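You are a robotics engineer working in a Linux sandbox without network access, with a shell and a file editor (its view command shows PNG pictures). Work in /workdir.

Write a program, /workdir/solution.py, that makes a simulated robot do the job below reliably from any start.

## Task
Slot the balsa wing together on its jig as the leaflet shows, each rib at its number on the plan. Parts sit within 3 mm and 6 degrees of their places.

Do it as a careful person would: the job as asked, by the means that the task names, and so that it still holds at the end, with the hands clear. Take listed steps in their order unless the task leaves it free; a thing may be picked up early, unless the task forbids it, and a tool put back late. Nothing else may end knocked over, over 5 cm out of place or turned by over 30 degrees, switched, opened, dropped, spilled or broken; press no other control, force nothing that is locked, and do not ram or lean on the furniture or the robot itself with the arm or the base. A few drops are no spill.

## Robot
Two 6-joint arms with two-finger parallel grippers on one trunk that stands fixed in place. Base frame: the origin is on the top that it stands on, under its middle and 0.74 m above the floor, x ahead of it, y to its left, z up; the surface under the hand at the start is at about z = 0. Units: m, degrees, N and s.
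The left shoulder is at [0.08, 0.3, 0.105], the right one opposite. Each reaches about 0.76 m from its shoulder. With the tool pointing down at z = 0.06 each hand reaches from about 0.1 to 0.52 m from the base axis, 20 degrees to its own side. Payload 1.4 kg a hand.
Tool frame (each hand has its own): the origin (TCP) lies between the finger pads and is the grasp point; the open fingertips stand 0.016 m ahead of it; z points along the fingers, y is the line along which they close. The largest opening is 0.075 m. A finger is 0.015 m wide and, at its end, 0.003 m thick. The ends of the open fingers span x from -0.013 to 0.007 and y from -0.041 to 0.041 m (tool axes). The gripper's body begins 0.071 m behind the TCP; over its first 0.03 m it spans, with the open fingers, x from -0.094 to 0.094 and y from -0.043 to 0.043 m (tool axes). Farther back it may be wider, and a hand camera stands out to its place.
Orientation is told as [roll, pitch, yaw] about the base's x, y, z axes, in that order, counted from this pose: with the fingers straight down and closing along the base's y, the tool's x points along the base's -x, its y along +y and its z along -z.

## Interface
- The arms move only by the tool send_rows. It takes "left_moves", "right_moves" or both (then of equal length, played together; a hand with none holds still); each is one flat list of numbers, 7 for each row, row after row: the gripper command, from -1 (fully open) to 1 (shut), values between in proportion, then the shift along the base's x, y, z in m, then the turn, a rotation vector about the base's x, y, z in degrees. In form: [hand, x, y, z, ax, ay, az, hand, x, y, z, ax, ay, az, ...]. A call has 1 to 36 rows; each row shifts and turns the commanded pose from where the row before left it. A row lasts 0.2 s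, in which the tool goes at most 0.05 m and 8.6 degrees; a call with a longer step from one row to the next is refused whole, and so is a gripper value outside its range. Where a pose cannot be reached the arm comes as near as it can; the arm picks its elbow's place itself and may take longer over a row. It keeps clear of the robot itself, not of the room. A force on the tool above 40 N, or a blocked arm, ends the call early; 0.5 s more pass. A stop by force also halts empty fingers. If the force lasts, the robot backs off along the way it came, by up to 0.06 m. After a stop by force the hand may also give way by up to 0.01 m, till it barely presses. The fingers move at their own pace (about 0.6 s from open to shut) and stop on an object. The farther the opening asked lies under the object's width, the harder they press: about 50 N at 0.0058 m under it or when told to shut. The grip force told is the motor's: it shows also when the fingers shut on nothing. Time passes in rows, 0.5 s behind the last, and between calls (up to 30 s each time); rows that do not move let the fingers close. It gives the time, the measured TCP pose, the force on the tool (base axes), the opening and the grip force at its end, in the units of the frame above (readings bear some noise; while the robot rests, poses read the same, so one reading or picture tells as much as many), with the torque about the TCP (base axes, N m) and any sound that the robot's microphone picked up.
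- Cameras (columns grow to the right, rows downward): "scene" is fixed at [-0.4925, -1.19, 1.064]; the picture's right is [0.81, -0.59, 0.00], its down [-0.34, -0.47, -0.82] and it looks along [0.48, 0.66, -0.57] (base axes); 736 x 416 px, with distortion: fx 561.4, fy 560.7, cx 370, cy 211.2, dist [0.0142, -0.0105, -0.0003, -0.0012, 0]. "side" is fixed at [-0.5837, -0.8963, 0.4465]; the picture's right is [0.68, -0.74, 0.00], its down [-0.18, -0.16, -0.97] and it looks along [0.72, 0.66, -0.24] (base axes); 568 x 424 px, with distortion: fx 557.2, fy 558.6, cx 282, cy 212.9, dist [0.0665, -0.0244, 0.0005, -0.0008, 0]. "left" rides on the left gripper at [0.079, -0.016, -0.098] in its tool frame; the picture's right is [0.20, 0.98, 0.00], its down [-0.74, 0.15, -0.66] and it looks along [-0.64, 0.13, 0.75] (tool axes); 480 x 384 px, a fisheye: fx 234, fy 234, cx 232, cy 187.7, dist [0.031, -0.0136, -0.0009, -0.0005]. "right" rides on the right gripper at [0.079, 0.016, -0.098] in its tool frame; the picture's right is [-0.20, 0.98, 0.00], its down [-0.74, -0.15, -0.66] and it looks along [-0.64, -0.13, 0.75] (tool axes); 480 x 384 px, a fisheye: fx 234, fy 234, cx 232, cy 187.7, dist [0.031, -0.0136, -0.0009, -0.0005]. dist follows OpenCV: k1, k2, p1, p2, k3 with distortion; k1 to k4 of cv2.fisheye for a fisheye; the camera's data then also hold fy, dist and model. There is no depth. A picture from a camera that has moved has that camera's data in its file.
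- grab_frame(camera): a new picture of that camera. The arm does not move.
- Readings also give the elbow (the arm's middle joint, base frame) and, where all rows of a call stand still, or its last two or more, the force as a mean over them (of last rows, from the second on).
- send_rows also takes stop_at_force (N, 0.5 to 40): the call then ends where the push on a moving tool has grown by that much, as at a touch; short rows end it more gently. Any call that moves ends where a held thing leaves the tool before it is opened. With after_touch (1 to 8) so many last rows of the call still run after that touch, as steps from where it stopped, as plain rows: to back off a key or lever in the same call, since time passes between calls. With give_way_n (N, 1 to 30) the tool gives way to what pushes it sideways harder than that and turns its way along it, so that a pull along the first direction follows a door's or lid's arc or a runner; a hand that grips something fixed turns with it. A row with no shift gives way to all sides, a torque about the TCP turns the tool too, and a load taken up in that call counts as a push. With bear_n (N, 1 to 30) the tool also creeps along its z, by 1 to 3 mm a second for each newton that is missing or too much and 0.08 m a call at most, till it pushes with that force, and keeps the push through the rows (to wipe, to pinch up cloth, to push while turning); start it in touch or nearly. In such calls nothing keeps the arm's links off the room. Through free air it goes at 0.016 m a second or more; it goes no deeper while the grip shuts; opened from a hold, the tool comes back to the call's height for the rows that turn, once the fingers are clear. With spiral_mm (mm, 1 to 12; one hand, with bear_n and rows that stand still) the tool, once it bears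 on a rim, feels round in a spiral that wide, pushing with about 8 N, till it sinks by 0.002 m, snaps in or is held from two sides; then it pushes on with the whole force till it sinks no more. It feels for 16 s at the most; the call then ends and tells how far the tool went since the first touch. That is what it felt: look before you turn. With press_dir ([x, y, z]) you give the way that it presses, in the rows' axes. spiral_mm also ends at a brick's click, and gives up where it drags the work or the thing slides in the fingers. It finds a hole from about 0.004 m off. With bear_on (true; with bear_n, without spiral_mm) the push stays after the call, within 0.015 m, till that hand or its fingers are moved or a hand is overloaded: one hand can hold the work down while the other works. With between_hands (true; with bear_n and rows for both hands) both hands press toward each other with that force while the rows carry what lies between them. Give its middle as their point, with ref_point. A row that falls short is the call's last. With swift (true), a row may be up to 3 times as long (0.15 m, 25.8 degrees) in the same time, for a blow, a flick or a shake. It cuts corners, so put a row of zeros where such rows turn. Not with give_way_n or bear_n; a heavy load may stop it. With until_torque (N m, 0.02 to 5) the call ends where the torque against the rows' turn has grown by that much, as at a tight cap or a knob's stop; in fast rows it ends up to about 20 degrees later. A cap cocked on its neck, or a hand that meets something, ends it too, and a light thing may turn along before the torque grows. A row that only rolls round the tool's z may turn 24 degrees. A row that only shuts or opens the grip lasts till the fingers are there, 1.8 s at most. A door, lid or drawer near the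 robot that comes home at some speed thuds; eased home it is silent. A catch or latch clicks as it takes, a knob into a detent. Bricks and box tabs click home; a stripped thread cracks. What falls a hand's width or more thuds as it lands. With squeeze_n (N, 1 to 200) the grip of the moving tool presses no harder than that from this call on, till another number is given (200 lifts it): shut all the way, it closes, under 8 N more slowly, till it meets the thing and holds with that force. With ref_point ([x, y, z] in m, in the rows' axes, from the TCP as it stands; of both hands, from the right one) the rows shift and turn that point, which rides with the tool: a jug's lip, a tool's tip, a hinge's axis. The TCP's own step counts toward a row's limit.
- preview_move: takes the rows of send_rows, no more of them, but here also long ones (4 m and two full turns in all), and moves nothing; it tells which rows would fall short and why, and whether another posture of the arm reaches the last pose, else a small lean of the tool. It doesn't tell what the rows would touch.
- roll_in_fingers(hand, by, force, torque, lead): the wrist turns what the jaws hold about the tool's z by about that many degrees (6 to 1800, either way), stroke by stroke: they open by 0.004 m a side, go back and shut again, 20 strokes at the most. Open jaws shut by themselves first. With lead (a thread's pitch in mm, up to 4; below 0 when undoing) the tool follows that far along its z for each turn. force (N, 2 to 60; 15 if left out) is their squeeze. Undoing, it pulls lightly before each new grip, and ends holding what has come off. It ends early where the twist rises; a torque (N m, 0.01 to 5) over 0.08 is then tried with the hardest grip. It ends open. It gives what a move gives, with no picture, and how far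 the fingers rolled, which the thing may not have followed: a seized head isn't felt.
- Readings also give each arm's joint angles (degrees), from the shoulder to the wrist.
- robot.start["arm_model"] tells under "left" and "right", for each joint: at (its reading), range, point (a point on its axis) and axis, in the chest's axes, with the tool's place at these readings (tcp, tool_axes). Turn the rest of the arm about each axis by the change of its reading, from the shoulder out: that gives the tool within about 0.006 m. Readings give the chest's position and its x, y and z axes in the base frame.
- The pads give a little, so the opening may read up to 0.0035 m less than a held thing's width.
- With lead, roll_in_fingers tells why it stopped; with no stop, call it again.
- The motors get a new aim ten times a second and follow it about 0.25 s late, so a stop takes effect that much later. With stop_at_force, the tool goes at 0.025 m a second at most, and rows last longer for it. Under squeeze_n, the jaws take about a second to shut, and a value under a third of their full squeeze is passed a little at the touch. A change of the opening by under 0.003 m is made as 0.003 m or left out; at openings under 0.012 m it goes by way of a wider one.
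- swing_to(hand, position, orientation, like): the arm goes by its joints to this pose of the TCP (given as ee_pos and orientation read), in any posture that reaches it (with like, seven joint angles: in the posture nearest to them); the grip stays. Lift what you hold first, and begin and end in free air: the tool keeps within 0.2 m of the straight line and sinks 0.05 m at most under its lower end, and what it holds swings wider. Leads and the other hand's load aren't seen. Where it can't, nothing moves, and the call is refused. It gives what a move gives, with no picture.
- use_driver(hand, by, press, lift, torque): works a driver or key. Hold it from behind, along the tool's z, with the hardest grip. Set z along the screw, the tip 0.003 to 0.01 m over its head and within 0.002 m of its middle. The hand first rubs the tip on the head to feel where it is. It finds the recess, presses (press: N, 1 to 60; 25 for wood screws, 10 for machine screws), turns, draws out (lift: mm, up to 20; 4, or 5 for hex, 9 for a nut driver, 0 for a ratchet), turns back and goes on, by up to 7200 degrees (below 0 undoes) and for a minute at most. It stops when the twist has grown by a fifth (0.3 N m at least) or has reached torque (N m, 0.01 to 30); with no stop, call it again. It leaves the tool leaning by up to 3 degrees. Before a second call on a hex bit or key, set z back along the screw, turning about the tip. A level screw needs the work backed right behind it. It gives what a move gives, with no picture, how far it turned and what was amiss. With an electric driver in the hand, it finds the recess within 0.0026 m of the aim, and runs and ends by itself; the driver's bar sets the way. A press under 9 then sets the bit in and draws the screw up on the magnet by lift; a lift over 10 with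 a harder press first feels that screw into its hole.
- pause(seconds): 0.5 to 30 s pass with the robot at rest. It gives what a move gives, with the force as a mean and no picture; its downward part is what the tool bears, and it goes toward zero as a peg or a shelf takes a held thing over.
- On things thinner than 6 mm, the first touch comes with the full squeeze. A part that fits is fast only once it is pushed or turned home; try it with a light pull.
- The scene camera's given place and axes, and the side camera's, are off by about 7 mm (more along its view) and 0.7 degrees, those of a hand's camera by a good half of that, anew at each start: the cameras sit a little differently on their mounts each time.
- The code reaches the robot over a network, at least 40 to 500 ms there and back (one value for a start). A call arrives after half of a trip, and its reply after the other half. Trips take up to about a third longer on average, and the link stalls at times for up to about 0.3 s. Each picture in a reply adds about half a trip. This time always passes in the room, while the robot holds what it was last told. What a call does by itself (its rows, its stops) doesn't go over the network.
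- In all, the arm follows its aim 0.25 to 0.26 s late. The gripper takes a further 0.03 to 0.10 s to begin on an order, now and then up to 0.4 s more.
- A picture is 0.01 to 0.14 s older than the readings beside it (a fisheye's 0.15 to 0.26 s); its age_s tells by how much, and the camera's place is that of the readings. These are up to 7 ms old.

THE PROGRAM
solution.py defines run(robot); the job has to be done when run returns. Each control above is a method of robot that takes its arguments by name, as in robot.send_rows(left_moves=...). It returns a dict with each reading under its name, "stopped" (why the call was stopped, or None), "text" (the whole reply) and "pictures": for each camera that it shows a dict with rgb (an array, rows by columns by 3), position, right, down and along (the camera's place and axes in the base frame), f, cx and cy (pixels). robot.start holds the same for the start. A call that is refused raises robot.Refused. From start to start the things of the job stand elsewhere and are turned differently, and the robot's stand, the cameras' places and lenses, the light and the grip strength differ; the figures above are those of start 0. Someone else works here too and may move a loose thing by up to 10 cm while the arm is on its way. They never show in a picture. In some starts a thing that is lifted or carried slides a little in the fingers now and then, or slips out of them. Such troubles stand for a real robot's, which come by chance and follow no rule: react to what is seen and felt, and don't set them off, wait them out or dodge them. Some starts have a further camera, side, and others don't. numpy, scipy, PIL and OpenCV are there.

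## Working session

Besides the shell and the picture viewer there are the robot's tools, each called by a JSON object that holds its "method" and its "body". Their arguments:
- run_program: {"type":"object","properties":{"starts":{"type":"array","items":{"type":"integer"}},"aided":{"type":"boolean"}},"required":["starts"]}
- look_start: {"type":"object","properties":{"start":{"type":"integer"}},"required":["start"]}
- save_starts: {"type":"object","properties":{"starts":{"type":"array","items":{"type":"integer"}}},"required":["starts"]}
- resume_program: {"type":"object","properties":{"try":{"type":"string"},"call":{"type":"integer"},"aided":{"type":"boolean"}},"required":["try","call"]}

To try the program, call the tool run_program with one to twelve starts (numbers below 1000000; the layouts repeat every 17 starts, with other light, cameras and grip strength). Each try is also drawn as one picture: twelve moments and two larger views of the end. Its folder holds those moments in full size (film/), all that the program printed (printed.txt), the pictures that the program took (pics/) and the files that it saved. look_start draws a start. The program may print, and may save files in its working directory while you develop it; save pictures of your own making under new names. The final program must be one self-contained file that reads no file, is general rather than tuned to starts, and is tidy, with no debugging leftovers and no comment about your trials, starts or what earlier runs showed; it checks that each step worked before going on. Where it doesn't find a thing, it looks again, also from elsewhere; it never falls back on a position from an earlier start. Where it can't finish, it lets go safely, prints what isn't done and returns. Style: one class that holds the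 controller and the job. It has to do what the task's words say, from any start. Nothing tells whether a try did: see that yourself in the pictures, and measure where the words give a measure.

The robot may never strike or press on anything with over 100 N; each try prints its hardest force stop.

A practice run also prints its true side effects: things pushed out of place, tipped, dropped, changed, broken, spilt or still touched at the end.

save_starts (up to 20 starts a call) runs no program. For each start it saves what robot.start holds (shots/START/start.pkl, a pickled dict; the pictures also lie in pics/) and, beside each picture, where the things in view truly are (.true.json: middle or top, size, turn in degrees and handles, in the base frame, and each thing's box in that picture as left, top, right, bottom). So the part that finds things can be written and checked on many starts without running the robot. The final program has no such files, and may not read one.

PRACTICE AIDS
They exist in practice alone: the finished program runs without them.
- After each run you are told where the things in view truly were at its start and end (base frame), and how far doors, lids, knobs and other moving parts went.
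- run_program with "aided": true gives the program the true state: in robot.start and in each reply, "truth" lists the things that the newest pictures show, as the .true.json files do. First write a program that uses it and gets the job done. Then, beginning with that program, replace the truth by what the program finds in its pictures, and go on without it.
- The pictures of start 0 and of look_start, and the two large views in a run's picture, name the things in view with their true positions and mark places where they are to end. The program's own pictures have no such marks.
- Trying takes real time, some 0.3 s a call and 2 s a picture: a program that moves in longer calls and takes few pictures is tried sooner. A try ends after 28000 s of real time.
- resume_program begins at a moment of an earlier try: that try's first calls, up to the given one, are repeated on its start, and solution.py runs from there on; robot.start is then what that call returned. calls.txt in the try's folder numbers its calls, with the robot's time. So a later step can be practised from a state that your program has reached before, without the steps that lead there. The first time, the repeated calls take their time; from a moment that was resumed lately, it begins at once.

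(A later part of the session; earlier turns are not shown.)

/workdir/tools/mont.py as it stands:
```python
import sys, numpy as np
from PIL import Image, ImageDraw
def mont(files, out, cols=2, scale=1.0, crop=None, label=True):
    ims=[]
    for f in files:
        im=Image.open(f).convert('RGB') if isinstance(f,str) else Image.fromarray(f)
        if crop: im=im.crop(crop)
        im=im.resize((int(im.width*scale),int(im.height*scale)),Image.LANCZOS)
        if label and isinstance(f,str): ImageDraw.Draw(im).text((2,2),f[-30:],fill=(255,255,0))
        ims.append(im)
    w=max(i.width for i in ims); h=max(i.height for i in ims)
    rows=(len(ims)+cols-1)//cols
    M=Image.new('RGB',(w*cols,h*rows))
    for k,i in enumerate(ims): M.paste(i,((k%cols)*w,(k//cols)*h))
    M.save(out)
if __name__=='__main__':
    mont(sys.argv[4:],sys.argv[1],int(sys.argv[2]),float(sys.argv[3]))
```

{"method": "run_program", "body": {"starts": [3], "aided": true}}

```text
start 3: the program ran to its end; ended at 48 s after 50 calls; force stops 0; side effects: none; picture: runs/002_start3/film.png
truly, at the start (base frame, m): number one rib middle [0.388, -0.329, 0.018], turned 180.0 degrees; number two rib middle [0.289, -0.326, 0.018], turned -180.0 degrees; number three rib middle [0.454, -0.324, 0.018], turned 180.0 degrees; number four rib middle [0.223, -0.322, 0.018], turned -180.0 degrees; number five rib middle [0.355, -0.32, 0.018], turned -180.0 degrees; number six rib middle [0.487, -0.317, 0.018], turned -180.0 degrees; number seven rib middle [0.256, -0.315, 0.018], turned -180.0 degrees; number eight rib middle [0.421, -0.313, 0.018], turned -180.0 degrees; number nine rib middle [0.322, -0.311, 0.018], turned -180.0 degrees; main spar middle [0.381, 0.222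, 0.019], turned 0.0 degrees; rear spar middle [0.381, 0.254, 0.018], turned 0.0 degrees; trailing edge strip middle [0.38, 0.372, 0.016], turned 6.0 degrees; leading edge dowel middle [0.383, 0.286, 0.016], turned 0.0 degrees; top spar middle [0.383, 0.32, 0.016], turned 0.0 degrees; wing tip block middle [0.452, -0.12, 0.008], turned 4.0 degrees; black gear middle [0.343, -0.51, 0.019], turned -90.0 degrees
truly, at the end (base frame, m): number one rib middle [0.388, -0.329, 0.018], turned 180.0 degrees; number two rib middle [0.289, -0.326, 0.018], turned -180.0 degrees; number three rib middle [0.454, -0.324, 0.018], turned 180.0 degrees; number four rib middle [0.223, -0.322, 0.018], turned -180.0 degrees; number five rib middle [0.355, -0.32, 0.018], turned -180.0 degrees; number six rib middle [0.487, -0.317, 0.018], turned -180.0 degrees; number seven rib middle [0.256, -0.315, 0.018], turned -180.0 degrees; number eight rib middle [0.421, -0.313, 0.018], turned -180.0 degrees; number nine rib middle [0.322, -0.311, 0.018], turned -180.0 degrees; main spar middle [0.381, 0.222, 0.019], turned 0.0 degrees; rear spar middle [0.381, 0.254, 0.018], turned 0.0 degrees; trailing edge strip middle [0.38, 0.372, 0.016], turned 6.0 degrees; leading edge dowel middle [0.383, 0.286, 0.016], turned 0.0 degrees; top spar middle [0.383, 0.32, 0.016], turned 0.0 degrees; wing tip block middle [0.452, -0.12, 0.008], turned 4.0 degrees; black gear middle [0.343, -0.51, 0.019], turned -90.0 degrees
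] -> [0.5094, -0.0466, 0.2374] [1.1, -41.4, 0.4] [-0.5, -1.4, 0.1] [33.8, 46.9, 0.0, 16.1, 80.1, 110.4, 26.1] None [] 22.2 0.9
pic right 0.78 None
pic scene 0.76 None
go right [0.35, 0.1, 0.2] [0, 0, 0] -> [0.4774, -0.0554, 0.221] [-0.2, -32.9, 0.5] [0.6, 1.0, -0.5] [33.9, 45.4, 0.0, 19.2, 87.1, 107.6, 29.1] None [] 23.7 0.51
go right [0.35, 0.1, 0.07] [0, 0, 0] -> [0.4716, -0.0576, 0.0902] [-0.6, -31.8, 0.6] [4.3, 3.8, 0.7] [34.0, 29.6, 0.0, 77.3, 46.0, 107.4, 29.3] None [] 25.7 1.05
pic right 0.74 None
go right [0.35, 0.0, 0.07] [0, 0, 0] -> [0.4724, -0.1571, 0.0901] [0.0, -31.7, -0.5] [3.9, 1.9, 1.4] [21.6, 18.4, 0.0, 93.7, 38.1, 101.4, 19.0] None [] 27.7 1.01
pic right 1.01 None
go right [0.35, -0.1, 0.07] [0, 0, 0] -> [0.4714, -0.2569, 0.0904] [0.1, -31.6, -0.6] [3.8, 0.8, 0.9] [6.8, 12.5, 0.0, 101.4, 34.7, 93.7, 6.3] None [] 29.8 0.88
pic right 0.7 None
go right [0.35, -0.17, 0.07] [0, 0, 0] -> [0.4712, -0.3267, 0.0909] [0.3, -31.7, -0.6] [1.8, 0.0, 0.1] [-4.3, 12.1, 0.0, 101.9, 34.5, 87.8, -3.1] None [] 31.7 0.74
pic right 0.75 None
go right [0.24, -0.32, 0.07] [0, 0, 0] -> [0.3637, -0.477, 0.0932] [0.0, -32.2, -0.5] [2.3, -2.2, -0.3] [-35.0, 1.2, 0.0, 113.1, 38.2, 72.4, -30.2] None [] 34.3 1.48
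pic right 1.22 None
go right [0.32, -0.32, 0.07] [0, 0, 0] -> [0.4427, -0.4735, 0.0928] [0.5, -32.5, 0.5] [-2.7, 1.3, -1.2] [-27.9, 15.1, 0.0, 97.4, 38.4, 74.8, -24.6] None [] 36.2 0.99
pic right 0.9 None
go right [0.4, -0.32, 0.07] [0, 0, 0] -> [0.525, -0.4743, 0.0946] [0.3, -32.9, 0.5] [-5.2, 2.3, -1.2] [-23.1, 31.5, 0.0, 74.1, 43.9, 77.1, -20.2] None [] 38.0 0.85
pic right 1.17 None
go right [0.48, -0.32, 0.07] [0, 0, 0] -> [0.6054, -0.4748, 0.0955] [0.3, -33.0, 0.5] [-7.2, 2.6, -2.7] [-19.7, 58.0, 0.0, 27.9, 62.8, 78.9, -17.2] None [] 39.9 0.77
pic right 1.0 None
go left [0.55, 0.3, 0.07] [0, 0, 0] -> [0.4951, 0.2974, 0.0887] [-0.4, -3.2, 0.5] [-5.9, -0.2, -1.5] [0.2, 49.0, 0.0, 42.7, 85.2, 89.7, 0.6] None [] 41.6 1.06
pic left 0.8 None
go left [0.45, 0.3, 0.07] [0, 0, 0] -> [0.3828, 0.2975, 0.0892] [-0.3, 0.2, 0.2] [4.7, 0.1, 1.9] [0.2, 21.4, 0.0, 87.3, 71.5, 89.7, 0.5] None [] 43.6 1.15
pic left 0.78 None
go left [0.35, 0.3, 0.07] [0, 0, 0] -> [0.283, 0.2977, 0.0901] [-0.3, 0.1, 0.0] [3.0, -0.4, 0.4] [0.3, -0.4, 0.0, 113.0, 67.5, 89.7, 0.3] None [] 45.6 0.84
pic left 1.08 None
go left [0.27, 0.3, 0.07] [0, 0, 0] -> [0.206, 0.2971, 0.0902] [-0.3, -0.6, -0.3] [1.9, -0.3, 0.9] [0.7, -18.4, 0.0, 127.8, 70.1, 89.7, 0.4] None [] 47.7 1.26
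pic left 0.78 None
```

```bash
cd /workdir; ls runs/ runs/002_start3 runs/002_start3/pics; head -c 9000 runs/002_start3/printed.txt; head -20 runs/002_start3/calls.txt | cut -c1-200
```

```text
runs/:
002_start3

runs/002_start3:
calls.txt
film
film.png
log.pkl
pics
printed.txt
solution.py

runs/002_start3/pics:
000_left.json
000_left.png
000_right.json
000_right.png
000_scene.json
000_scene.png
000_side.json
000_side.png
002_right.json
002_right.png
004_right.json
004_right.png
006_right.json
006_right.png
009_right.json
009_right.png
011_right.json
011_right.png
013_right.json
013_right.png
016_right.json
016_right.png
018_right.json
018_right.png
020_right.json
020_right.png
023_right.json
023_right.png
025_right.json
025_right.png
027_right.json
027_right.png
028_scene.json
028_scene.png
031_right.json
031_right.png
034_right.json
034_right.png
036_right.json
036_right.png
038_right.json
038_right.png
041_right.json
041_right.png
043_right.json
043_right.png
045_right.json
045_right.png
048_right.json
048_right.png
050_left.json
050_left.png
052_left.json
052_left.png
055_left.json
055_left.png
057_left.json
057_left.png
go right [0.35, -0.25, 0.16] [0, 0, 0] -> [0.3519, -0.2501, 0.159] [0.5, 0.0, 0.5] [4.9, 0.7, 1.1] [8.3, 15.4, 0.0, 79.3, 85.2, 89.5, 7.8] None [] 1.6 1.0
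time_s: 1.6
left_ee_pos: [0.3999, 0.2968, 0.1177]
left_orientation: [-0.4, -0.5, 0.4]
left_contact_force: [-0.1, -0.6, 0.0]
left_mean force: [0.21, -0.43, 0.39]
left_ft_torque: [0.04, 0.01, 0.05]
left_finger_gap: 0.075
left_finger_force: 0.0
left_joint angles: [0.3, 24.6, 0.0, 76.1, 78.7, 89.6, 0.6]
left_elbow: [0.1901, 0.2988, 0.3448]
right_ee_pos: [0.3519, -0.2501, 0.159]
right_orientation: [0.5, 0.0, 0.5]
right_contact_force: [4.9, 0.7, 1.1]
right_mean force: [2.86, 0.55, 1.37]
right_ft_torque: [0.03, -0.03, 0.02]
right_finger_gap: 0.075
right_finger_force: 0.0
right_joint angles: [8.3, 15.4, 0.0, 79.3, 85.2, 89.5, 7.8]
right_elbow: [0.1491, -0.2869, 0.36]
right joints allow a turn about the tool's z of: [110.0, -130.0]
chest position: [0.0001, 0.0, 0.105]
chest axes: [[1.0, 0.0, 0.0], [0.0, 1.0, 0.0], [0.0, 0.0, 1.0]]
pic right 0.83 None
taken
{'stopped': None, 'taken': '', 'truth': [{'name': 'number one rib', 'centre': [0.388, -0.329, 0.018], 'size': [0.003, 0.143, 0.024], 'yaw': 180.0, 'tilt': 0, 'foot_top_z': [0.006, 0.03]}, {'name': 'number two rib', 'centre': [0.289, -0.326, 0.018], 'size': [0.003, 0.138, 0.024], 'yaw': -180.0, 'tilt': 0, 'foot_top_z': [0.006, 0.03]}, {'name': 'number three rib', 'centre': [0.454, -0.324, 0.018], 'size': [0.003, 0.134, 0.024], 'yaw': 180.0, 'tilt': 0, 'foot_top_z': [0.006, 0.03]}, {'name': 'number four rib', 'centre': [0.223, -0.322, 0.018], 'size': [0.003, 0.13, 0.024], 'yaw': -180.0, 'tilt': 0, 'foot_top_z': [0.006, 0.03]}, {'name': 'number five rib', 'centre': [0.355, -0.32, 0.018], 'size': [0.003, 0.125, 0.024], 'yaw': -180.0, 'tilt': 0, 'foot_top_z': [0.006, 0.03]}, {'name': 'number six rib', 'centre': [0.487, -0.317, 0.018], 'size': [0.003, 0.12, 0.024], 'yaw': -180.0, 'tilt': 0, 'foot_top_z': [0.006, 0.03]}, {'name': 'number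 seven rib', 'centre': [0.256, -0.315, 0.018], 'size': [0.003, 0.116, 0.024], 'yaw': -180.0, 'tilt': 0, 'foot_top_z': [0.006, 0.03]}, {'name': 'number eight rib', 'centre': [0.421, -0.313, 0.018], 'size': [0.003, 0.112, 0.024], 'yaw': -180.0, 'tilt': 0, 'foot_top_z': [0.006, 0.03]}, {'name': 'number nine rib', 'centre': [0.322, -0.311, 0.018], 'size': [0.003, 0.107, 0.024], 'yaw': -180.0, 'tilt': 0, 'foot_top_z': [0.006, 0.03]}, {'name': 'main spar', 'centre': [0.381, 0.222, 0.019], 'size': [0.343, 0.005, 0.014], 'yaw': 0.0, 'tilt': 0, 'foot_top_z': [0.012, 0.026]}, {'name': 'rear spar', 'centre': [0.381, 0.254, 0.018], 'size': [0.343, 0.004, 0.011], 'yaw': 0.0, 'tilt': 0, 'foot_top_z': [0.012, 0.023]}, {'name': 'trailing edge strip', 'centre': [0.38, 0.372, 0.016], 'size': [0.33, 0.059, 0.007], 'yaw': 6.0, 'tilt': 0, 'foot_top_z': [0.012, 0.019]}, {'name': 'leading edge dowel', 'centre': [0.383, 0.286, 0.016], 'size': [0.33, 0.008, 0.008], 'yaw': 0.0, 'tilt': 0, 'foot_top_z': [0.012, 0.02]}, {'name': 'top spar', 'centre': [0.383, 0.32, 0.016], 'size': [0.33, 0.006, 0.008], 'yaw': 0.0, 'tilt': 0, 'foot_top_z': [0.012, 0.02]}, {'name': 'wing tip block', 'centre': [0.452, -0.12, 0.008], 'size': [0.031, 0.123, 0.016], 'yaw': 4.0, 'tilt': 0, 'foot_top_z': [0.0, 0.016]}, {'name': 'black gear', 'centre': [0.343, -0.51, 0.019], 'size': [0.026, 0.026, 0.009], 'yaw': -90.0, 'tilt': 0, 'foot_top_z': [0.014, 0.023]}]}
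go right [0.33, -0.1, 0.18] [0, 0, 0] -> [0.3399, -0.1734, 0.1683] [0.7, -0.3, 0.6] [0.3, -0.2, 1.5] [21.2, 17.5, 0.0, 74.4, 87.6, 89.5, 20.5] None [] 3.3 0.65
pic right 0.7 None
go right [0.33, 0.0, 0.18] [0, 0, 0] -> [0.3392, -0.1501, 0.1669] [0.5, -0.5, 0.6] [2.1, 0.3, 1.9] [24.8, 19.2, 0.0, 72.4, 87.7, 89.8, 24.3] None [] 4.5 0.47
pic right 0.65 None
go right [0.4, 0.0, 0.26] [0, -45, 0] -> [0.4074, -0.1513, 0.2443] [0.7, -44.8, -0.6] [1.6, -0.2, -0.1] [29.4, -1.6, 0.0, 86.8, 53.9, 110.0, 22.2] None [] 7.2 1.26
pic right 1.12 None
go right [0.46, 0.12, 0.17] [0, -40, 0] -> [0.4681, -0.0312, 0.1563] [0.4, -40.3, 0.3] [-2.7, -2.9, -1.3] [38.6, 26.1, 0.0, 70.6, 49.4, 113.3, 31.0] None [] 9.7 1.06
pic right 0.83 None
go right [0.46, 0.04, 0.17] [0, -40, 0] -> [0.4681, -0.1136, 0.1534] [-0.3, -40.0, -0.2] [3.4, 3.4, 0.9] [29.3, 15.0, 0.0, 86.7, 42.3, 108.7, 23.5] None [] 11.5 0.8
pic right 0.75 None
go right [0.46, -0.04, 0.17] [0, -40, 0] -> [0.4671, -0.1923, 0.1553] [-0.1, -40.0, -0.4] [3.7, 1.1, 2.5] [18.0, 7.2, 0.0, 96.2, 38.2, 101.7, 14.2] None [] 13.4 0.89
pic right 0.99 None
go right [0.46, -0.12, 0.17] [0, -40, 0] -> [0.468, -0.2726, 0.1556] [0.1, -39.9, -0.5] [2.6, 1.2, 1.6] [4.8, 3.6, 0.0, 100.3, 36.4, 93.3, 4.0] None [] 15.2 1.11
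pic right 0.81 None
go right [0.5, -0.12, 0.25] [0, -40, 0] -> [0.5097, -0.2719, 0.2379] [0.2, -41.1, -0.5] [-4.7, -0.3, -4.3] [4.3, 15.3, 0.0, 68.0, 55.7, 92.9, 3.6] None [] 17.1 0.81
pic right 0.81 None
go right [0.5, -0.04, 0.25] [0, -40, 0] -> [0.5092, -0.1904, 0.2384] [0.5, -41.0, 0.5] [-4.8, -1.1, -3.3] [16.0, 19.4, 0.0, 62.2, 58.4, 99.6, 11.8] None [] 18.9 0.95
pic right 0.95 None
go right [0.5, 0.04, 0.25] [0, -40, 0] -> [0.5088, -0.1107, 0.2377] [0.7, -40.8, 0.5] [-4.9, -2.7, -4.6] [26.6, 28.8, 0.0, 48.1, 65.1, 106.1, 20.3] None [] 20.8 1.15
pic right 0.75 None
go right [0.5, 0.12, 0.25] [0, -40, 0] -> [0.5094, -0.0466, 0.2374] [1.1, -41.4, 0.4] [-0.5, -1.4, 0.1] [33.8, 46.9, 0.0, 16.1, 80.1, 110.4, 26.1] None [] 22.2 0.9
pic right 0.78 None
pic scene 0.76 None
go right [0.35, 0.1, 0.2] [0, 0, 0] -> [0.4774, -0.0554, 0.221] [-0.2, -32.9, 0.5] [0.6, 1.0, -0.5] [33.9, 45.4, 0.0, 19.2, 87.1, 107.6, 29.1] None [] 23.7 0.51
go right [0.35, 0.1, 0.07] [0, 0, 0] -> [0.4716, -0.0576, 0.0902] [-0.6, -31.8, 0.6] [4.3, 3.8, 0.7] [34.0, 29.6, 0.0, 77.3, 46.0, 107.4, 29.3] None [] 25.7 1.05
pic right 0.74 None
go right [0.35, 0.0, 0.07] [0, 0, 0] -> [0.4724, -0.1571, 0.0901] [0.0, -31.7, -0.5] [3.9, 1.9, 1.4] [21.6, 18.4, 0.0, 93.7, 38.1, 101.4, 19.0] None [] 27.7 1.01
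pic right 1.01 None
go right [0.35, -0.1, 0.07] [0, 0, 0] -> [0.4714, -0.2569, 0.0904] [0.1, -31.6, -0.6] [3.8, 0.8, 0.9] [6.8, 12.5, 0.0, 101.4, 34.7, 93.7, 6.3] None [] 29.8 0.88
pic right 0.7 None
go right [0.35, -0.17, 0.07] [0, 0, 0] -> [0.4712, -0.3267, 0.0909] [0.3, -31.7, -0.6] [1.8, 0.0, 0.1] [-4.3, 12.1, 0.0, 101.9, 34.5, 87.8, -3.1] None [] 31.7 0.74
pic right 0.75 None
go right [0.24, -0.32, 0.07] [0, 0, 0] -> [0.3637, -0.477, 0.0932] [0.0, -32.2, -0.5] [2.3, -2.2, -0.3] [-35.0, 1.2, 0.0, 113.1, 38.2, 72.4, -30.2] None [] 34.3 1.48
pic right 1.22 None
go right [0.32, -0.32, 0.07] [0, 0, 0] -> [0.4427, -0.4735, 0.0928] [0.5, -32.5, 0.5] [-2.7, 1.3, -1.2] [-27.9, 15.1, 0.0, 97.4, 38.4, 74.8, -24.6] None [] 36.2 0.99
pic right 0.9 None
go right [0.4, -0.32, 0.07] [0, 0, 0] -> [0.525, -0.4743, 0.0946] [0.3, -32.9, 0.5] [-5.2, 2.3, -1.2] [-23.1, 31.5, 0.0, 74.1, 43.9, 77.1, -20.2] None [] 38.0 0.85
pic right 1.17 None
go right [0.48, -0.32, 0.07] [0, 0, 0] -> [0.6054, -0.4748, 0.0955] [0.3, -33.0, 0.5] [-7.2, 2.6, -2.7] [-19.7, 58.0, 0.0, 27.9, 62.8, 78.9, -17.2] None [] 39.9 0.77
pic right 1.0 None
go left [0.55, 0.3, 0.07] [0, 0, 0] -> [0.4951, 0.2974, 0.0887] [-0.4, -3.2, 0.5] [-5.9, -0.2, -1.5] [0.2, 49.0, 0.0, 42.7, 85.2, 89.7, 0.6] None [] 41.6 1.06
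pic left 0.8 None
go left [0.45, 0.3, 0.07] [0, 0, 0] -> [0.3828, 0.2975, 0.0892] [-0.3, 0.2, 0.2] [4.7, 0.1, 1.9] [0.2, 21.4, 0.0, 87.3, 71.5, 89.7, 0.5] None [] 43.6 1.15
pic left 0.78 None
go left [0.35, 0.3, 0.07] [0, 0, 0] -> [0.283, 0.2977, 0.0901] [-0.3, 0.1, 0.0] [3.0, -0.4, 0.4] [0.3, -0.4, 0.0, 113.0, 67.5, 89.7, 0.3] None [] 45.6 0.84
pic left 1.08 None
go left [0.27, 0.3, 0.07] [0, 0, 0] -> [0.206, 0.2971, 0.0902] [-0.3, -0.6, -0.3] [1.9, -0.3, 0.9] [0.7, -18.4, 0.0, 127.8, 70.1, 89.7, 0.4] None [] 47.7 1.26
pic left 0.78 None
1 1.6 s send_rows
2 1.8 s grab_frame
3 3.3 s send_rows
4 3.4 s grab_frame
5 4.5 s send_rows
6 4.7 s grab_frame
7 7.2 s send_rows
8 7.3 s grab_frame
9 9.7 s send_rows
10 9.8 s grab_frame
11 11.5 s send_rows
12 11.7 s grab_frame
13 13.4 s send_rows
14 13.5 s grab_frame
15 15.2 s send_rows
16 15.3 s grab_frame
17 17.1 s send_rows
18 17.2 s grab_frame
19 18.9 s send_rows
20 19.0 s grab_frame
```

View /workdir/runs/002_start3/film.png

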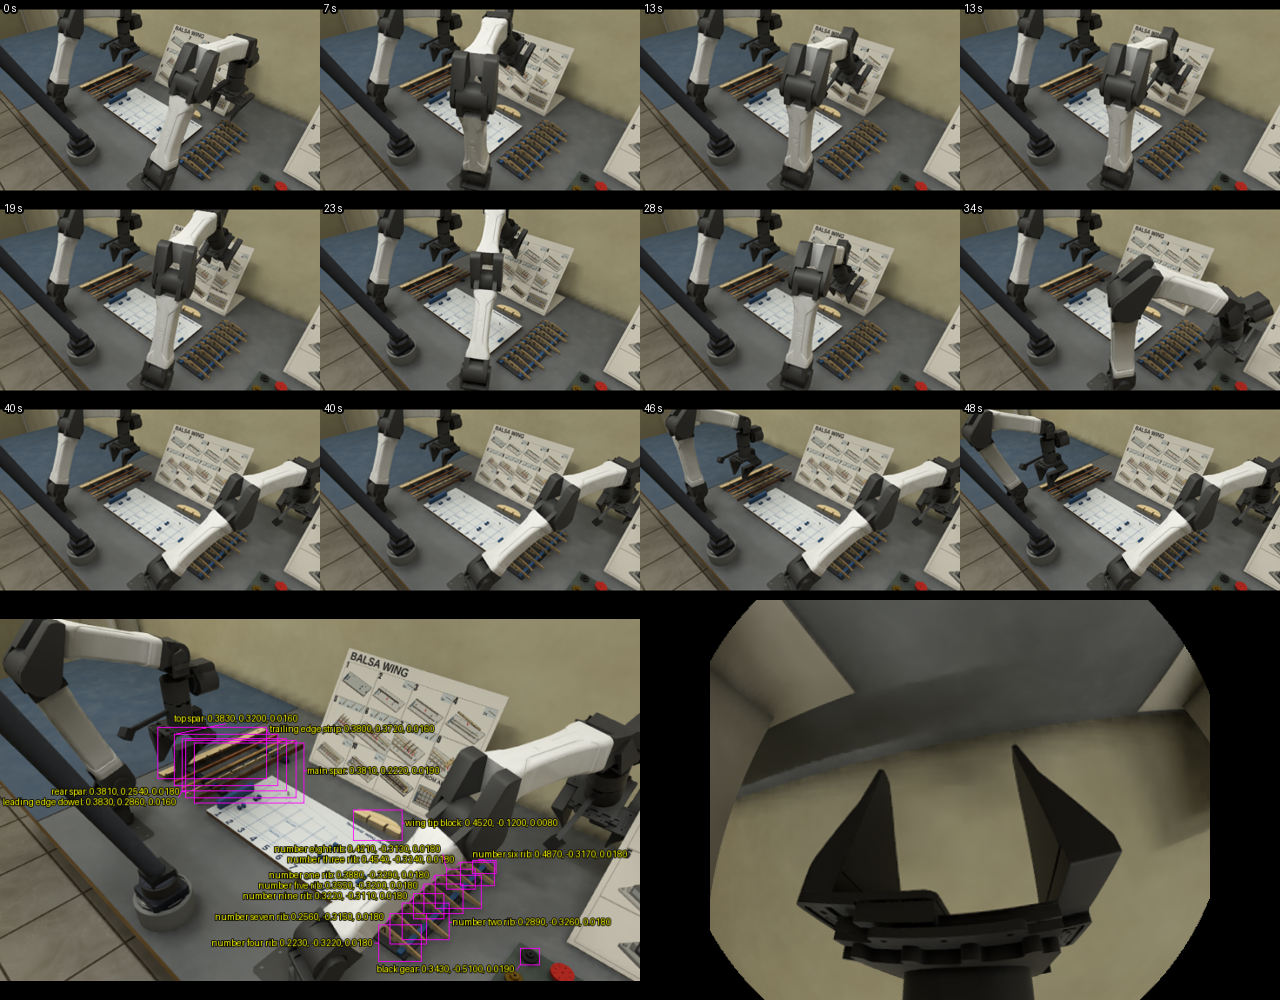

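```bash
cd /workdir; python3 - <<'E'
import sys; sys.path.insert(0,'tools')
from mont import mont
import numpy as np
from PIL import Image
fs=[f'runs/002_start3/pics/{n}.png' for n in('009_right','011_right','025_right','027_right')]
mont([np.array(Image.open(f).convert('RGB'))[::-1,::-1].copy() for f in fs],'v/a.png',2,2)
E
```

```text
(no output)
```

View /workdir/v/a.png

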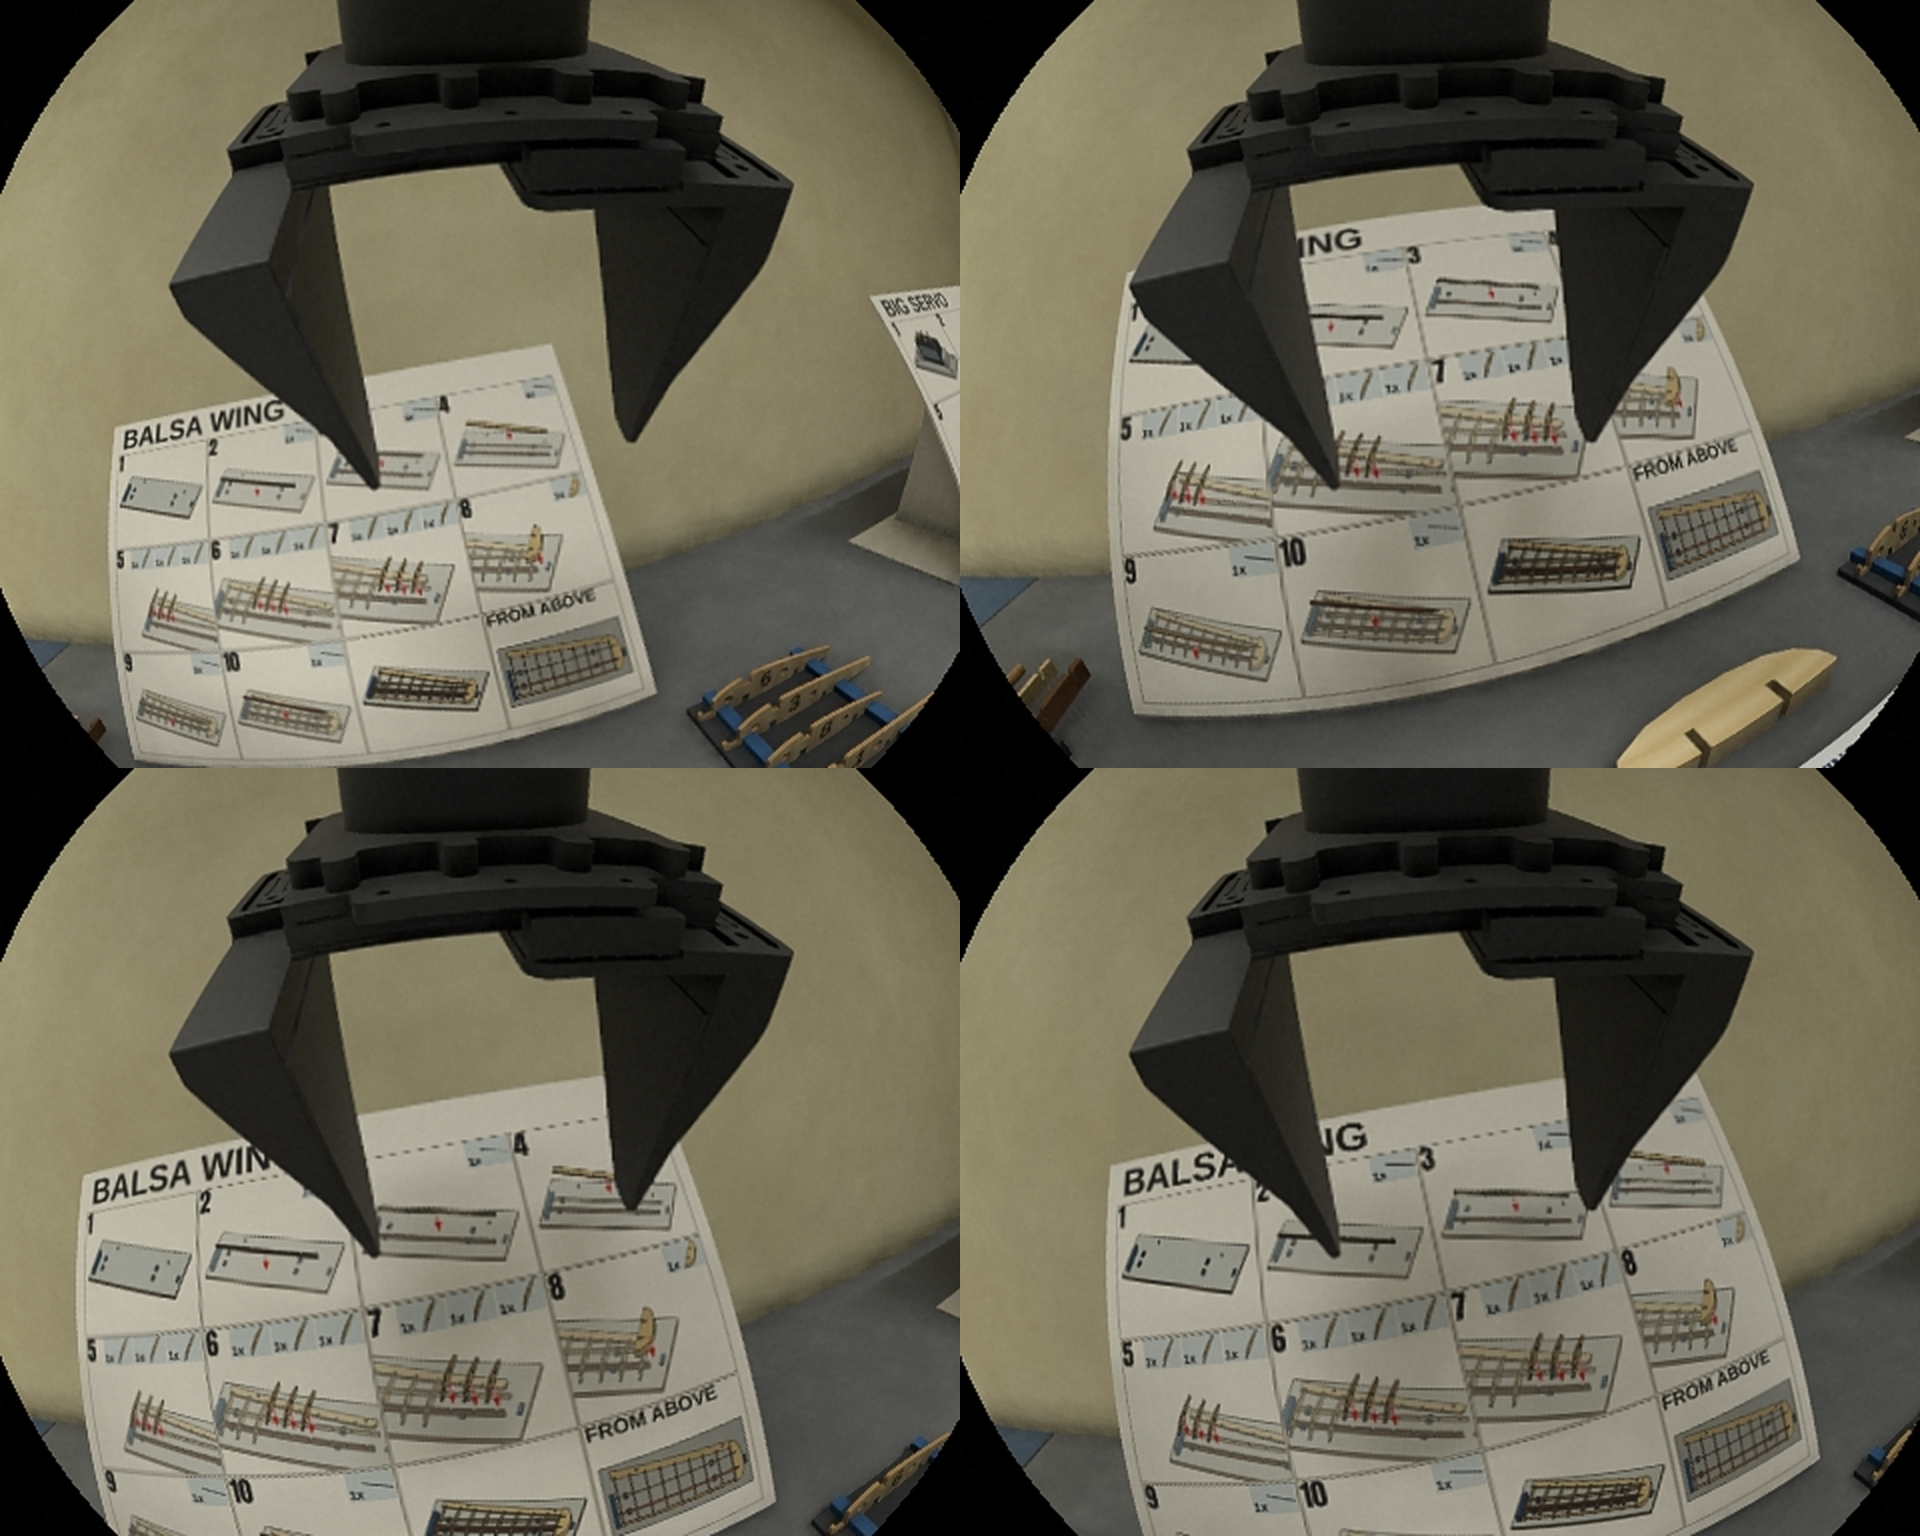

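```bash
cd /workdir; mkdir -p dev; cat > dev/kin.py <<'E'
import numpy as np
from scipy.spatial.transform import Rotation as Rot
DOWN=np.diag([-1.,1,-1])
def rpy(r,p,y): return Rot.from_euler('xyz',[r,p,y],degrees=True).as_matrix()@DOWN
def torpy(R): return Rot.from_matrix(R@DOWN).as_euler('xyz',degrees=True)
def hat(v): return np.array([[0,-v[2],v[1]],[v[2],0,-v[0]],[-v[1],v[0],0]])
def expm(v):
    t=np.linalg.norm(v)
    if t<1e-12: return np.eye(3)
    K=hat(np.asarray(v)/t); return np.eye(3)+np.sin(t)*K+(1-np.cos(t))*K@K
def logm(R): return Rot.from_matrix(R).as_rotvec()
def pose(p=(0,0,0),R=np.eye(3)):
    T=np.eye(4); T[:3,:3]=R; T[:3,3]=p; return T
def inv(T): return pose(-T[:3,:3].T@T[:3,3],T[:3,:3].T)
def ortho(M):
    u,_,v=np.linalg.svd(M); return u@v
USED=[0,1,3,4,5,6]
class Kin:
    def __init__(s,start,h):
        m=start['arm_model'][h]; c=np.array(start['chest position'])
        s.q0=np.radians(m['at'])[USED]; s.lim=np.radians(m['range'])[USED]
        s.pt=np.array(m['point'])[USED]+c; a=np.array(m['axis'])[USED]; s.ax=a/np.linalg.norm(a,axis=1)[:,None]
        s.T0=pose(np.array(m['tcp'])+c,ortho(np.array(m['tool_axes']).T))
    def fk(s,q,jac=False):
        T=np.eye(4); P=[];A=[]
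        for i in range(6):
            P.append(T[:3,:3]@s.pt[i]+T[:3,3]); A.append(T[:3,:3]@s.ax[i])
            R=expm(s.ax[i]*(q[i]-s.q0[i])); T=T@pose(s.pt[i]-R@s.pt[i],R)
        T=T@s.T0
        if not jac: return T
        P=np.array(P);A=np.array(A)
        return T,np.vstack([np.cross(A,T[:3,3]-P).T,A.T]),P
    def ik(s,T,q=None,n=60):
        q=s.q0.copy() if q is None else q.copy()
        for _ in range(n):
            C,J,_p=s.fk(q,True)
            e=np.r_[T[:3,3]-C[:3,3],0.2*logm(T[:3,:3]@C[:3,:3].T)]
            if np.abs(e).max()<1e-6: return q,True
            J[3:]*=0.2
            d=np.linalg.solve(J.T@J+1e-5*np.eye(6),J.T@e); d*=min(1,0.4/np.abs(d).max())
            q=np.clip(q+d,s.lim[:,0],s.lim[:,1])
        return q,False
E
python3 - <<'E'
import sys,pickle; sys.path.insert(0,'/workdir/dev')
from kin import *
np.set_printoptions(precision=2,suppress=True,linewidth=200)
L=pickle.load(open('/workdir/runs/002_start3/log.pkl','rb'))
st=L[0][1]; K=Kin(st,'right')
for k,r in L[:16]:
    if k=='pic': continue
    q=np.radians(r['right_joint angles'])[USED]; T=K.fk(q)
    print((T[:3,3]-r['right_ee_pos'])*1e3, torpy(T[:3,:3])-r['right_orientation'])
# reach: radial tilt vs z
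for z in (0.02,0.04,0.06,0.08,0.1,0.13,0.16,0.2):
    out=[]
    for tilt in (0,5,10,15,20,25,30,35,45,60):
        ok=[]; q=None
        for r in np.arange(0.08,0.8,0.01):
            q,o=K.ik(pose([0.06+r,-0.3,z],rpy(0,-tilt,0)),q,30)
            if o: ok.append(r)
        out.append(f'{tilt}:{min(ok):.2f}-{max(ok):.2f}' if ok else f'{tilt}:-')
    print(z,' '.join(out))
E
```

```text
[-0.09  0.32  0.16] [0.   0.01 0.09]
[ 0.03  0.12 -0.01] [ 0.01 -0.03 -0.01]
[ 0.42  0.13 -0.12] [-0.06  0.01  0.09]
[ 0.11 -0.34 -0.09] [-0.03 -0.05 -0.11]
[-0.03 -0.4  -0.09] [-0.05  0.06  0.  ]
[ 0.3  -0.41  0.17] [ 0.04 -0.03 -0.06]
[-0.17  0.36  0.16] [ 0.04  0.02 -0.04]
[-0.13  0.11 -0.56] [-0.02  0.12  0.15]
[-0.39  0.23 -0.52] [-0.07  0.09  0.09]
0.02 0:0.08-0.46 5:0.08-0.48 10:0.08-0.50 15:0.08-0.53 20:0.08-0.55 25:0.08-0.57 30:0.08-0.59 35:0.08-0.61 45:- 60:-
0.04 0:0.08-0.45 5:0.08-0.48 10:0.08-0.50 15:0.08-0.52 20:0.08-0.54 25:0.08-0.56 30:0.08-0.59 35:0.08-0.61 45:0.12-0.65 60:-
0.06 0:0.08-0.44 5:0.08-0.47 10:0.08-0.49 15:0.08-0.51 20:0.08-0.53 25:0.08-0.56 30:0.08-0.58 35:0.08-0.60 45:0.11-0.65 60:-
0.08 0:0.08-0.43 5:0.08-0.45 10:0.08-0.48 15:0.08-0.50 20:0.08-0.52 25:0.08-0.55 30:0.08-0.57 35:0.08-0.59 45:0.09-0.64 60:0.17-0.70
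0.1 0:0.08-0.41 5:0.08-0.44 10:0.08-0.47 15:0.08-0.49 20:0.08-0.52 25:0.08-0.54 30:0.08-0.56 35:0.08-0.59 45:0.08-0.63 60:0.15-0.69
0.13 0:0.08-0.37 5:0.08-0.41 10:0.08-0.44 15:0.08-0.47 20:0.08-0.50 25:0.08-0.52 30:0.08-0.55 35:0.08-0.57 45:0.08-0.62 60:0.13-0.68
0.16 0:0.13-0.32 5:0.11-0.37 10:0.09-0.41 15:0.08-0.45 20:0.08-0.48 25:0.08-0.50 30:0.08-0.53 35:0.08-0.55 45:0.08-0.60 60:0.10-0.67
0.2 0:- 5:- 10:0.16-0.34 15:0.13-0.40 20:0.11-0.44 25:0.10-0.47 30:0.08-0.50 35:0.08-0.52 45:0.08-0.58 60:0.08-0.65
```

```bash
cd /workdir; cat > dev/ex.py <<'E'
import numpy as np, pickle, time
from kin import *
class Ex:
    def __init__(s,robot):
        s.r=robot; s.last=robot.start; s.log=[dict(kind='start',r=robot.start)]
        s.K={h:Kin(robot.start,h) for h in('left','right')}
        s.q={h:s.K[h].ik(s.meas(h))[0] for h in s.K}
        s.g={'left':-1,'right':-1}
    def meas(s,h): return pose(s.last[h+'_ee_pos'],rpy(*s.last[h+'_orientation']))
    def send(s,h,Ts,extra=0,**kw):
        C=s.K[h].fk(s.q[h]); rows=[]
        for T in Ts:
            rows+=[s.g[h],*(T[:3,3]-C[:3,3]),*np.degrees(logm(T[:3,:3]@C[:3,:3].T))]; C=T
        rows+=[s.g[h],0,0,0,0,0,0]*extra
        s.last=s.r.send_rows(**{h+'_moves':[float(x) for x in rows]},**kw)
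        s.q[h]=s.K[h].ik(C,s.q[h])[0]
        s.log.append(dict(kind='move',h=h,cmd=C,q=s.q[h].copy(),r=s.last))
        if s.last['stopped']: print('STOP',s.last['stopped'])
    def go(s,h,p,e,extra=1,v=0.04,w=8):
        T=pose(p,rpy(*e) if np.ndim(e)==1 else e); K=s.K[h]
        q,ok=K.ik(T,s.q[h])
        if not ok or np.any(q<K.lim[:,0]+0.01) or np.any(q>K.lim[:,1]-0.01): print('unreachable',h,p,e); return False
        n=1
        while True:
            Ts=[K.fk(s.q[h]+(q-s.q[h])*i/n) for i in range(n+1)]
            if all(np.linalg.norm(a[:3,3]-b[:3,3])<v and np.degrees(np.linalg.norm(logm(a[:3,:3]@b[:3,:3].T)))<w for a,b in zip(Ts,Ts[1:])): break
            n+=1
        Ts=Ts[1:]
        while len(Ts)>34: s.send(h,Ts[:30]); Ts=Ts[30:]
        s.send(h,Ts,extra); return True
    def grip(s,h,g,n=3,**kw):
        s.g[h]=g; s.send(h,[],n,**kw)
    def pic(s,c,tag=''):
        r=s.r.grab_frame(camera=c); s.log.append(dict(kind='pic',cam=c,tag=tag,pic=r['pictures'][c],truth=r.get('truth'),last={k:v for k,v in s.last.items() if k not in('pictures','text')})); return r['pictures'][c]
    def view(s,h,p,e,tag=''):
        if s.go(h,p,e): s.pic(h,tag)
    def save(s): pickle.dump(s.log,open('log.pkl','wb'))
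E
cat > solution.py <<'E'
import sys; sys.path.insert(0,'/workdir/dev')
from ex import *
def run(robot):
    c=Ex(robot); R='right'; L='left'
    try:
        for x in (0.48,0.40,0.32,0.24): c.view(R,[x,-0.31,0.065],[0,-3,0],'rack')
        for x in (0.2,0.3,0.4): c.view(R,[x,-0.31,0.08],[0,-25,0],'rack')
        for x in (0.42,0.35,0.28): c.view(R,[x,-0.28,0.07],[0,0,90],'rack')
        for x in (0.28,0.42): c.view(R,[x,-0.36,0.07],[0,0,-90],'rack')
        c.go(R,[0.3,-0.25,0.1],[0,0,0])
        for p in ([0.28,-0.17],[0.36,-0.17],[0.44,-0.17],[0.42,-0.09],[0.35,-0.09],[0.28,-0.09],[0.28,0.0],[0.36,0.0]): c.view(R,p+[0.06],[0,-3,0],'jig')
        c.view(R,[0.5,-0.12,0.055],[0,-12,0],'tip'); c.view(R,[0.48,-0.12,0.07],[0,-28,0],'tip');c.view(R,[0.45,-0.09,0.06],[0,-10,70],'tip');c.view(R,[0.45,-0.17,0.06],[0,-5,-70],'tip')
        for p in ([0.3,-0.17],[0.3,-0.1],[0.36,-0.06],[0.3,0.02]): c.view(R,p+[0.06],[0,-3,90],'jig')
        c.view(R,[0.3,-0.05,0.13],[0,-3,90],'jig')
        c.view(R,[0.3,-0.10,0.07],[0,-28,90],'jig'); c.view(R,[0.3,-0.10,0.07],[0,-28,0],'jig');c.view(R,[0.39,-0.10,0.07],[0,-28,0],'jig')
        c.view(R,[0.35,-0.1,0.13],[0,-3,0],'jig')
        c.go(R,[0.33,-0.3,0.13],[0,0,0])
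        for x in (0.48,0.40,0.32,0.26):
            for y in (0.25,0.35): c.view(L,[x,y,0.055],[0,-3,0],'sticks')
        for y in (0.25,0.35): c.view(L,[0.56,y,0.06],[0,-20,0],'sticks')
        for x in (0.48,0.38,0.26):
            for y in (0.3,0.22): c.view(L,[x,y,0.055],[0,-3,-90],'sticks')
        for x in (0.26,0.38,0.48): c.view(L,[x,0.27,0.07],[0,-25,90],'sticks')
        c.go(L,[0.3,0.25,0.1],[0,0,0])
        for p in ([0.28,0.15],[0.36,0.15],[0.44,0.15],[0.42,0.07],[0.35,0.07],[0.28,0.07],[0.28,0.0],[0.36,0.0]): c.view(L,p+[0.06],[0,-3,0],'jig')
        for p in ([0.3,0.15],[0.3,0.1],[0.36,0.06],[0.3,-0.02]): c.view(L,p+[0.06],[0,-3,-90],'jig')
        c.view(L,[0.3,0.05,0.13],[0,-3,-90],'jig')
        c.view(L,[0.3,0.10,0.075],[0,-28,-90],'jig'); c.view(L,[0.3,0.12,0.075],[0,-28,0],'jig');c.view(L,[0.40,0.11,0.075],[0,-28,0],'jig')
        c.view(L,[0.35,0.1,0.13],[0,-3,0],'jig')
        c.go(L,[0.3,0.12,0.13],[0,0,0])
        c.go(R,[0.3,-0.08,0.24],[0,-60,90]); c.pic(R,'hand')
        c.grip(L,0.6); c.pic(R,'hand'); c.pic(L,'hand'); c.grip(L,1); c.pic(R,'hand'); c.pic(L,'hand')
        c.go(L,[0.3,0.12,0.13],[0,0,-90]); c.pic(R,'hand'); c.grip(L,0.6); c.pic(R,'hand'); c.grip(L,-1); c.pic(R,'hand')
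    finally: c.save()
E
```

```text
(no output)
```

{"method": "run_program", "body": {"starts": [3], "aided": true}}

```text
start 3: the program ran to its end; ended at 147 s after 146 calls; force stops 0; side effects: none; picture: runs/003_start3/film.png
truly, at the start (base frame, m): number one rib middle [0.388, -0.329, 0.018], turned 180.0 degrees; number two rib middle [0.289, -0.326, 0.018], turned -180.0 degrees; number three rib middle [0.454, -0.324, 0.018], turned 180.0 degrees; number four rib middle [0.223, -0.322, 0.018], turned -180.0 degrees; number five rib middle [0.355, -0.32, 0.018], turned -180.0 degrees; number six rib middle [0.487, -0.317, 0.018], turned -180.0 degrees; number seven rib middle [0.256, -0.315, 0.018], turned -180.0 degrees; number eight rib middle [0.421, -0.313, 0.018], turned -180.0 degrees; number nine rib middle [0.322, -0.311, 0.018], turned -180.0 degrees; main spar middle [0.381, 0.222, 0.019], turned 0.0 degrees; rear spar middle [0.381, 0.254, 0.018], turned 0.0 degrees; trailing edge strip middle [0.38, 0.372, 0.016], turned 6.0 degrees; leading edge dowel middle [0.383, 0.286, 0.016], turned 0.0 degrees; top spar middle [0.383, 0.32, 0.016], turned 0.0 degrees; wing tip block middle [0.452, -0.12, 0.008], turned 4.0 degrees; black gear middle [0.343, -0.51, 0.019], turned -90.0 degrees
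truly, at the end (base frame, m): number one rib middle [0.388, -0.329, 0.018], turned 180.0 degrees; number two rib middle [0.289, -0.326, 0.018], turned -180.0 degrees; number three rib middle [0.454, -0.324, 0.018], turned 180.0 degrees; number four rib middle [0.223, -0.322, 0.018], turned -180.0 degrees; number five rib middle [0.355, -0.32, 0.018], turned -180.0 degrees; number six rib middle [0.487, -0.317, 0.018], turned -180.0 degrees; number seven rib middle [0.256, -0.315, 0.018], turned -180.0 degrees; number eight rib middle [0.421, -0.313, 0.018], turned -180.0 degrees; number nine rib middle [0.322, -0.311, 0.018], turned -180.0 degrees; main spar middle [0.381, 0.222, 0.019], turned 0.0 degrees; rear spar middle [0.381, 0.254, 0.018], turned 0.0 degrees; trailing edge strip middle [0.38, 0.372, 0.016], turned 6.0 degrees; leading edge dowel middle [0.383, 0.286, 0.016], turned 0.0 degrees; top spar middle [0.383, 0.32, 0.016], turned 0.0 degrees; wing tip block middle [0.452, -0.12, 0.008], turned 4.0 degrees; wing leaflet middle [0.624, -0.036, 0.133], turned -89.0 degrees
unreachable right [0.28, -0.36, 0.07] [0, 0, -90]
unreachable right [0.42, -0.36, 0.07] [0, 0, -90]
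unreachable left [0.26, 0.27, 0.07] [0, -25, 90]
unreachable left [0.38, 0.27, 0.07] [0, -25, 90]
unreachable left [0.48, 0.27, 0.07] [0, -25, 90]
```

```bash
cd /workdir; cat > tools/lg.py <<'E'
import sys,pickle,glob; sys.path[:0]=['/workdir/dev','/workdir/tools']
import numpy as np, cv2
from kin import *
from mont import mont
np.set_printoptions(precision=3,suppress=True,linewidth=200)
def load(n): return pickle.load(open(glob.glob(f'/workdir/runs/{n:03d}_*/log.pkl')[0],'rb'))
def pics(n): return [e for e in load(n) if e['kind']=='pic']
def flip(a): return np.ascontiguousarray(a[::-1,::-1])
E
python3 - <<'E'
import sys; sys.path.insert(0,'tools')
from lg import *
P=pics(3)
print([(i,e['cam'][0],e['tag']) for i,e in enumerate(P)])
mont([flip(P[i]['pic']['rgb'][:270]) for i in (11,14,28,52,55,65)],'v/a.png',2,2)
mont([flip(P[i]['pic']['rgb'][:270]) for i in (1,3,4,8,18,20)],'v/b.png',2,2)
E
```

```text
[(0, 'r', 'rack'), (1, 'r', 'rack'), (2, 'r', 'rack'), (3, 'r', 'rack'), (4, 'r', 'rack'), (5, 'r', 'rack'), (6, 'r', 'rack'), (7, 'r', 'rack'), (8, 'r', 'rack'), (9, 'r', 'rack'), (10, 'r', 'jig'), (11, 'r', 'jig'), (12, 'r', 'jig'), (13, 'r', 'jig'), (14, 'r', 'jig'), (15, 'r', 'jig'), (16, 'r', 'jig'), (17, 'r', 'jig'), (18, 'r', 'tip'), (19, 'r', 'tip'), (20, 'r', 'tip'), (21, 'r', 'tip'), (22, 'r', 'jig'), (23, 'r', 'jig'), (24, 'r', 'jig'), (25, 'r', 'jig'), (26, 'r', 'jig'), (27, 'r', 'jig'), (28, 'r', 'jig'), (29, 'r', 'jig'), (30, 'r', 'jig'), (31, 'l', 'sticks'), (32, 'l', 'sticks'), (33, 'l', 'sticks'), (34, 'l', 'sticks'), (35, 'l', 'sticks'), (36, 'l', 'sticks'), (37, 'l', 'sticks'), (38, 'l', 'sticks'), (39, 'l', 'sticks'), (40, 'l', 'sticks'), (41, 'l', 'sticks'), (42, 'l', 'sticks'), (43, 'l', 'sticks'), (44, 'l', 'sticks'), (45, 'l', 'sticks'), (46, 'l',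 'sticks'), (47, 'l', 'jig'), (48, 'l', 'jig'), (49, 'l', 'jig'), (50, 'l', 'jig'), (51, 'l', 'jig'), (52, 'l', 'jig'), (53, 'l', 'jig'), (54, 'l', 'jig'), (55, 'l', 'jig'), (56, 'l', 'jig'), (57, 'l', 'jig'), (58, 'l', 'jig'), (59, 'l', 'jig'), (60, 'l', 'jig'), (61, 'l', 'jig'), (62, 'l', 'jig'), (63, 'l', 'jig'), (64, 'r', 'hand'), (65, 'r', 'hand'), (66, 'l', 'hand'), (67, 'r', 'hand'), (68, 'l', 'hand'), (69, 'r', 'hand'), (70, 'r', 'hand'), (71, 'r', 'hand')]
```

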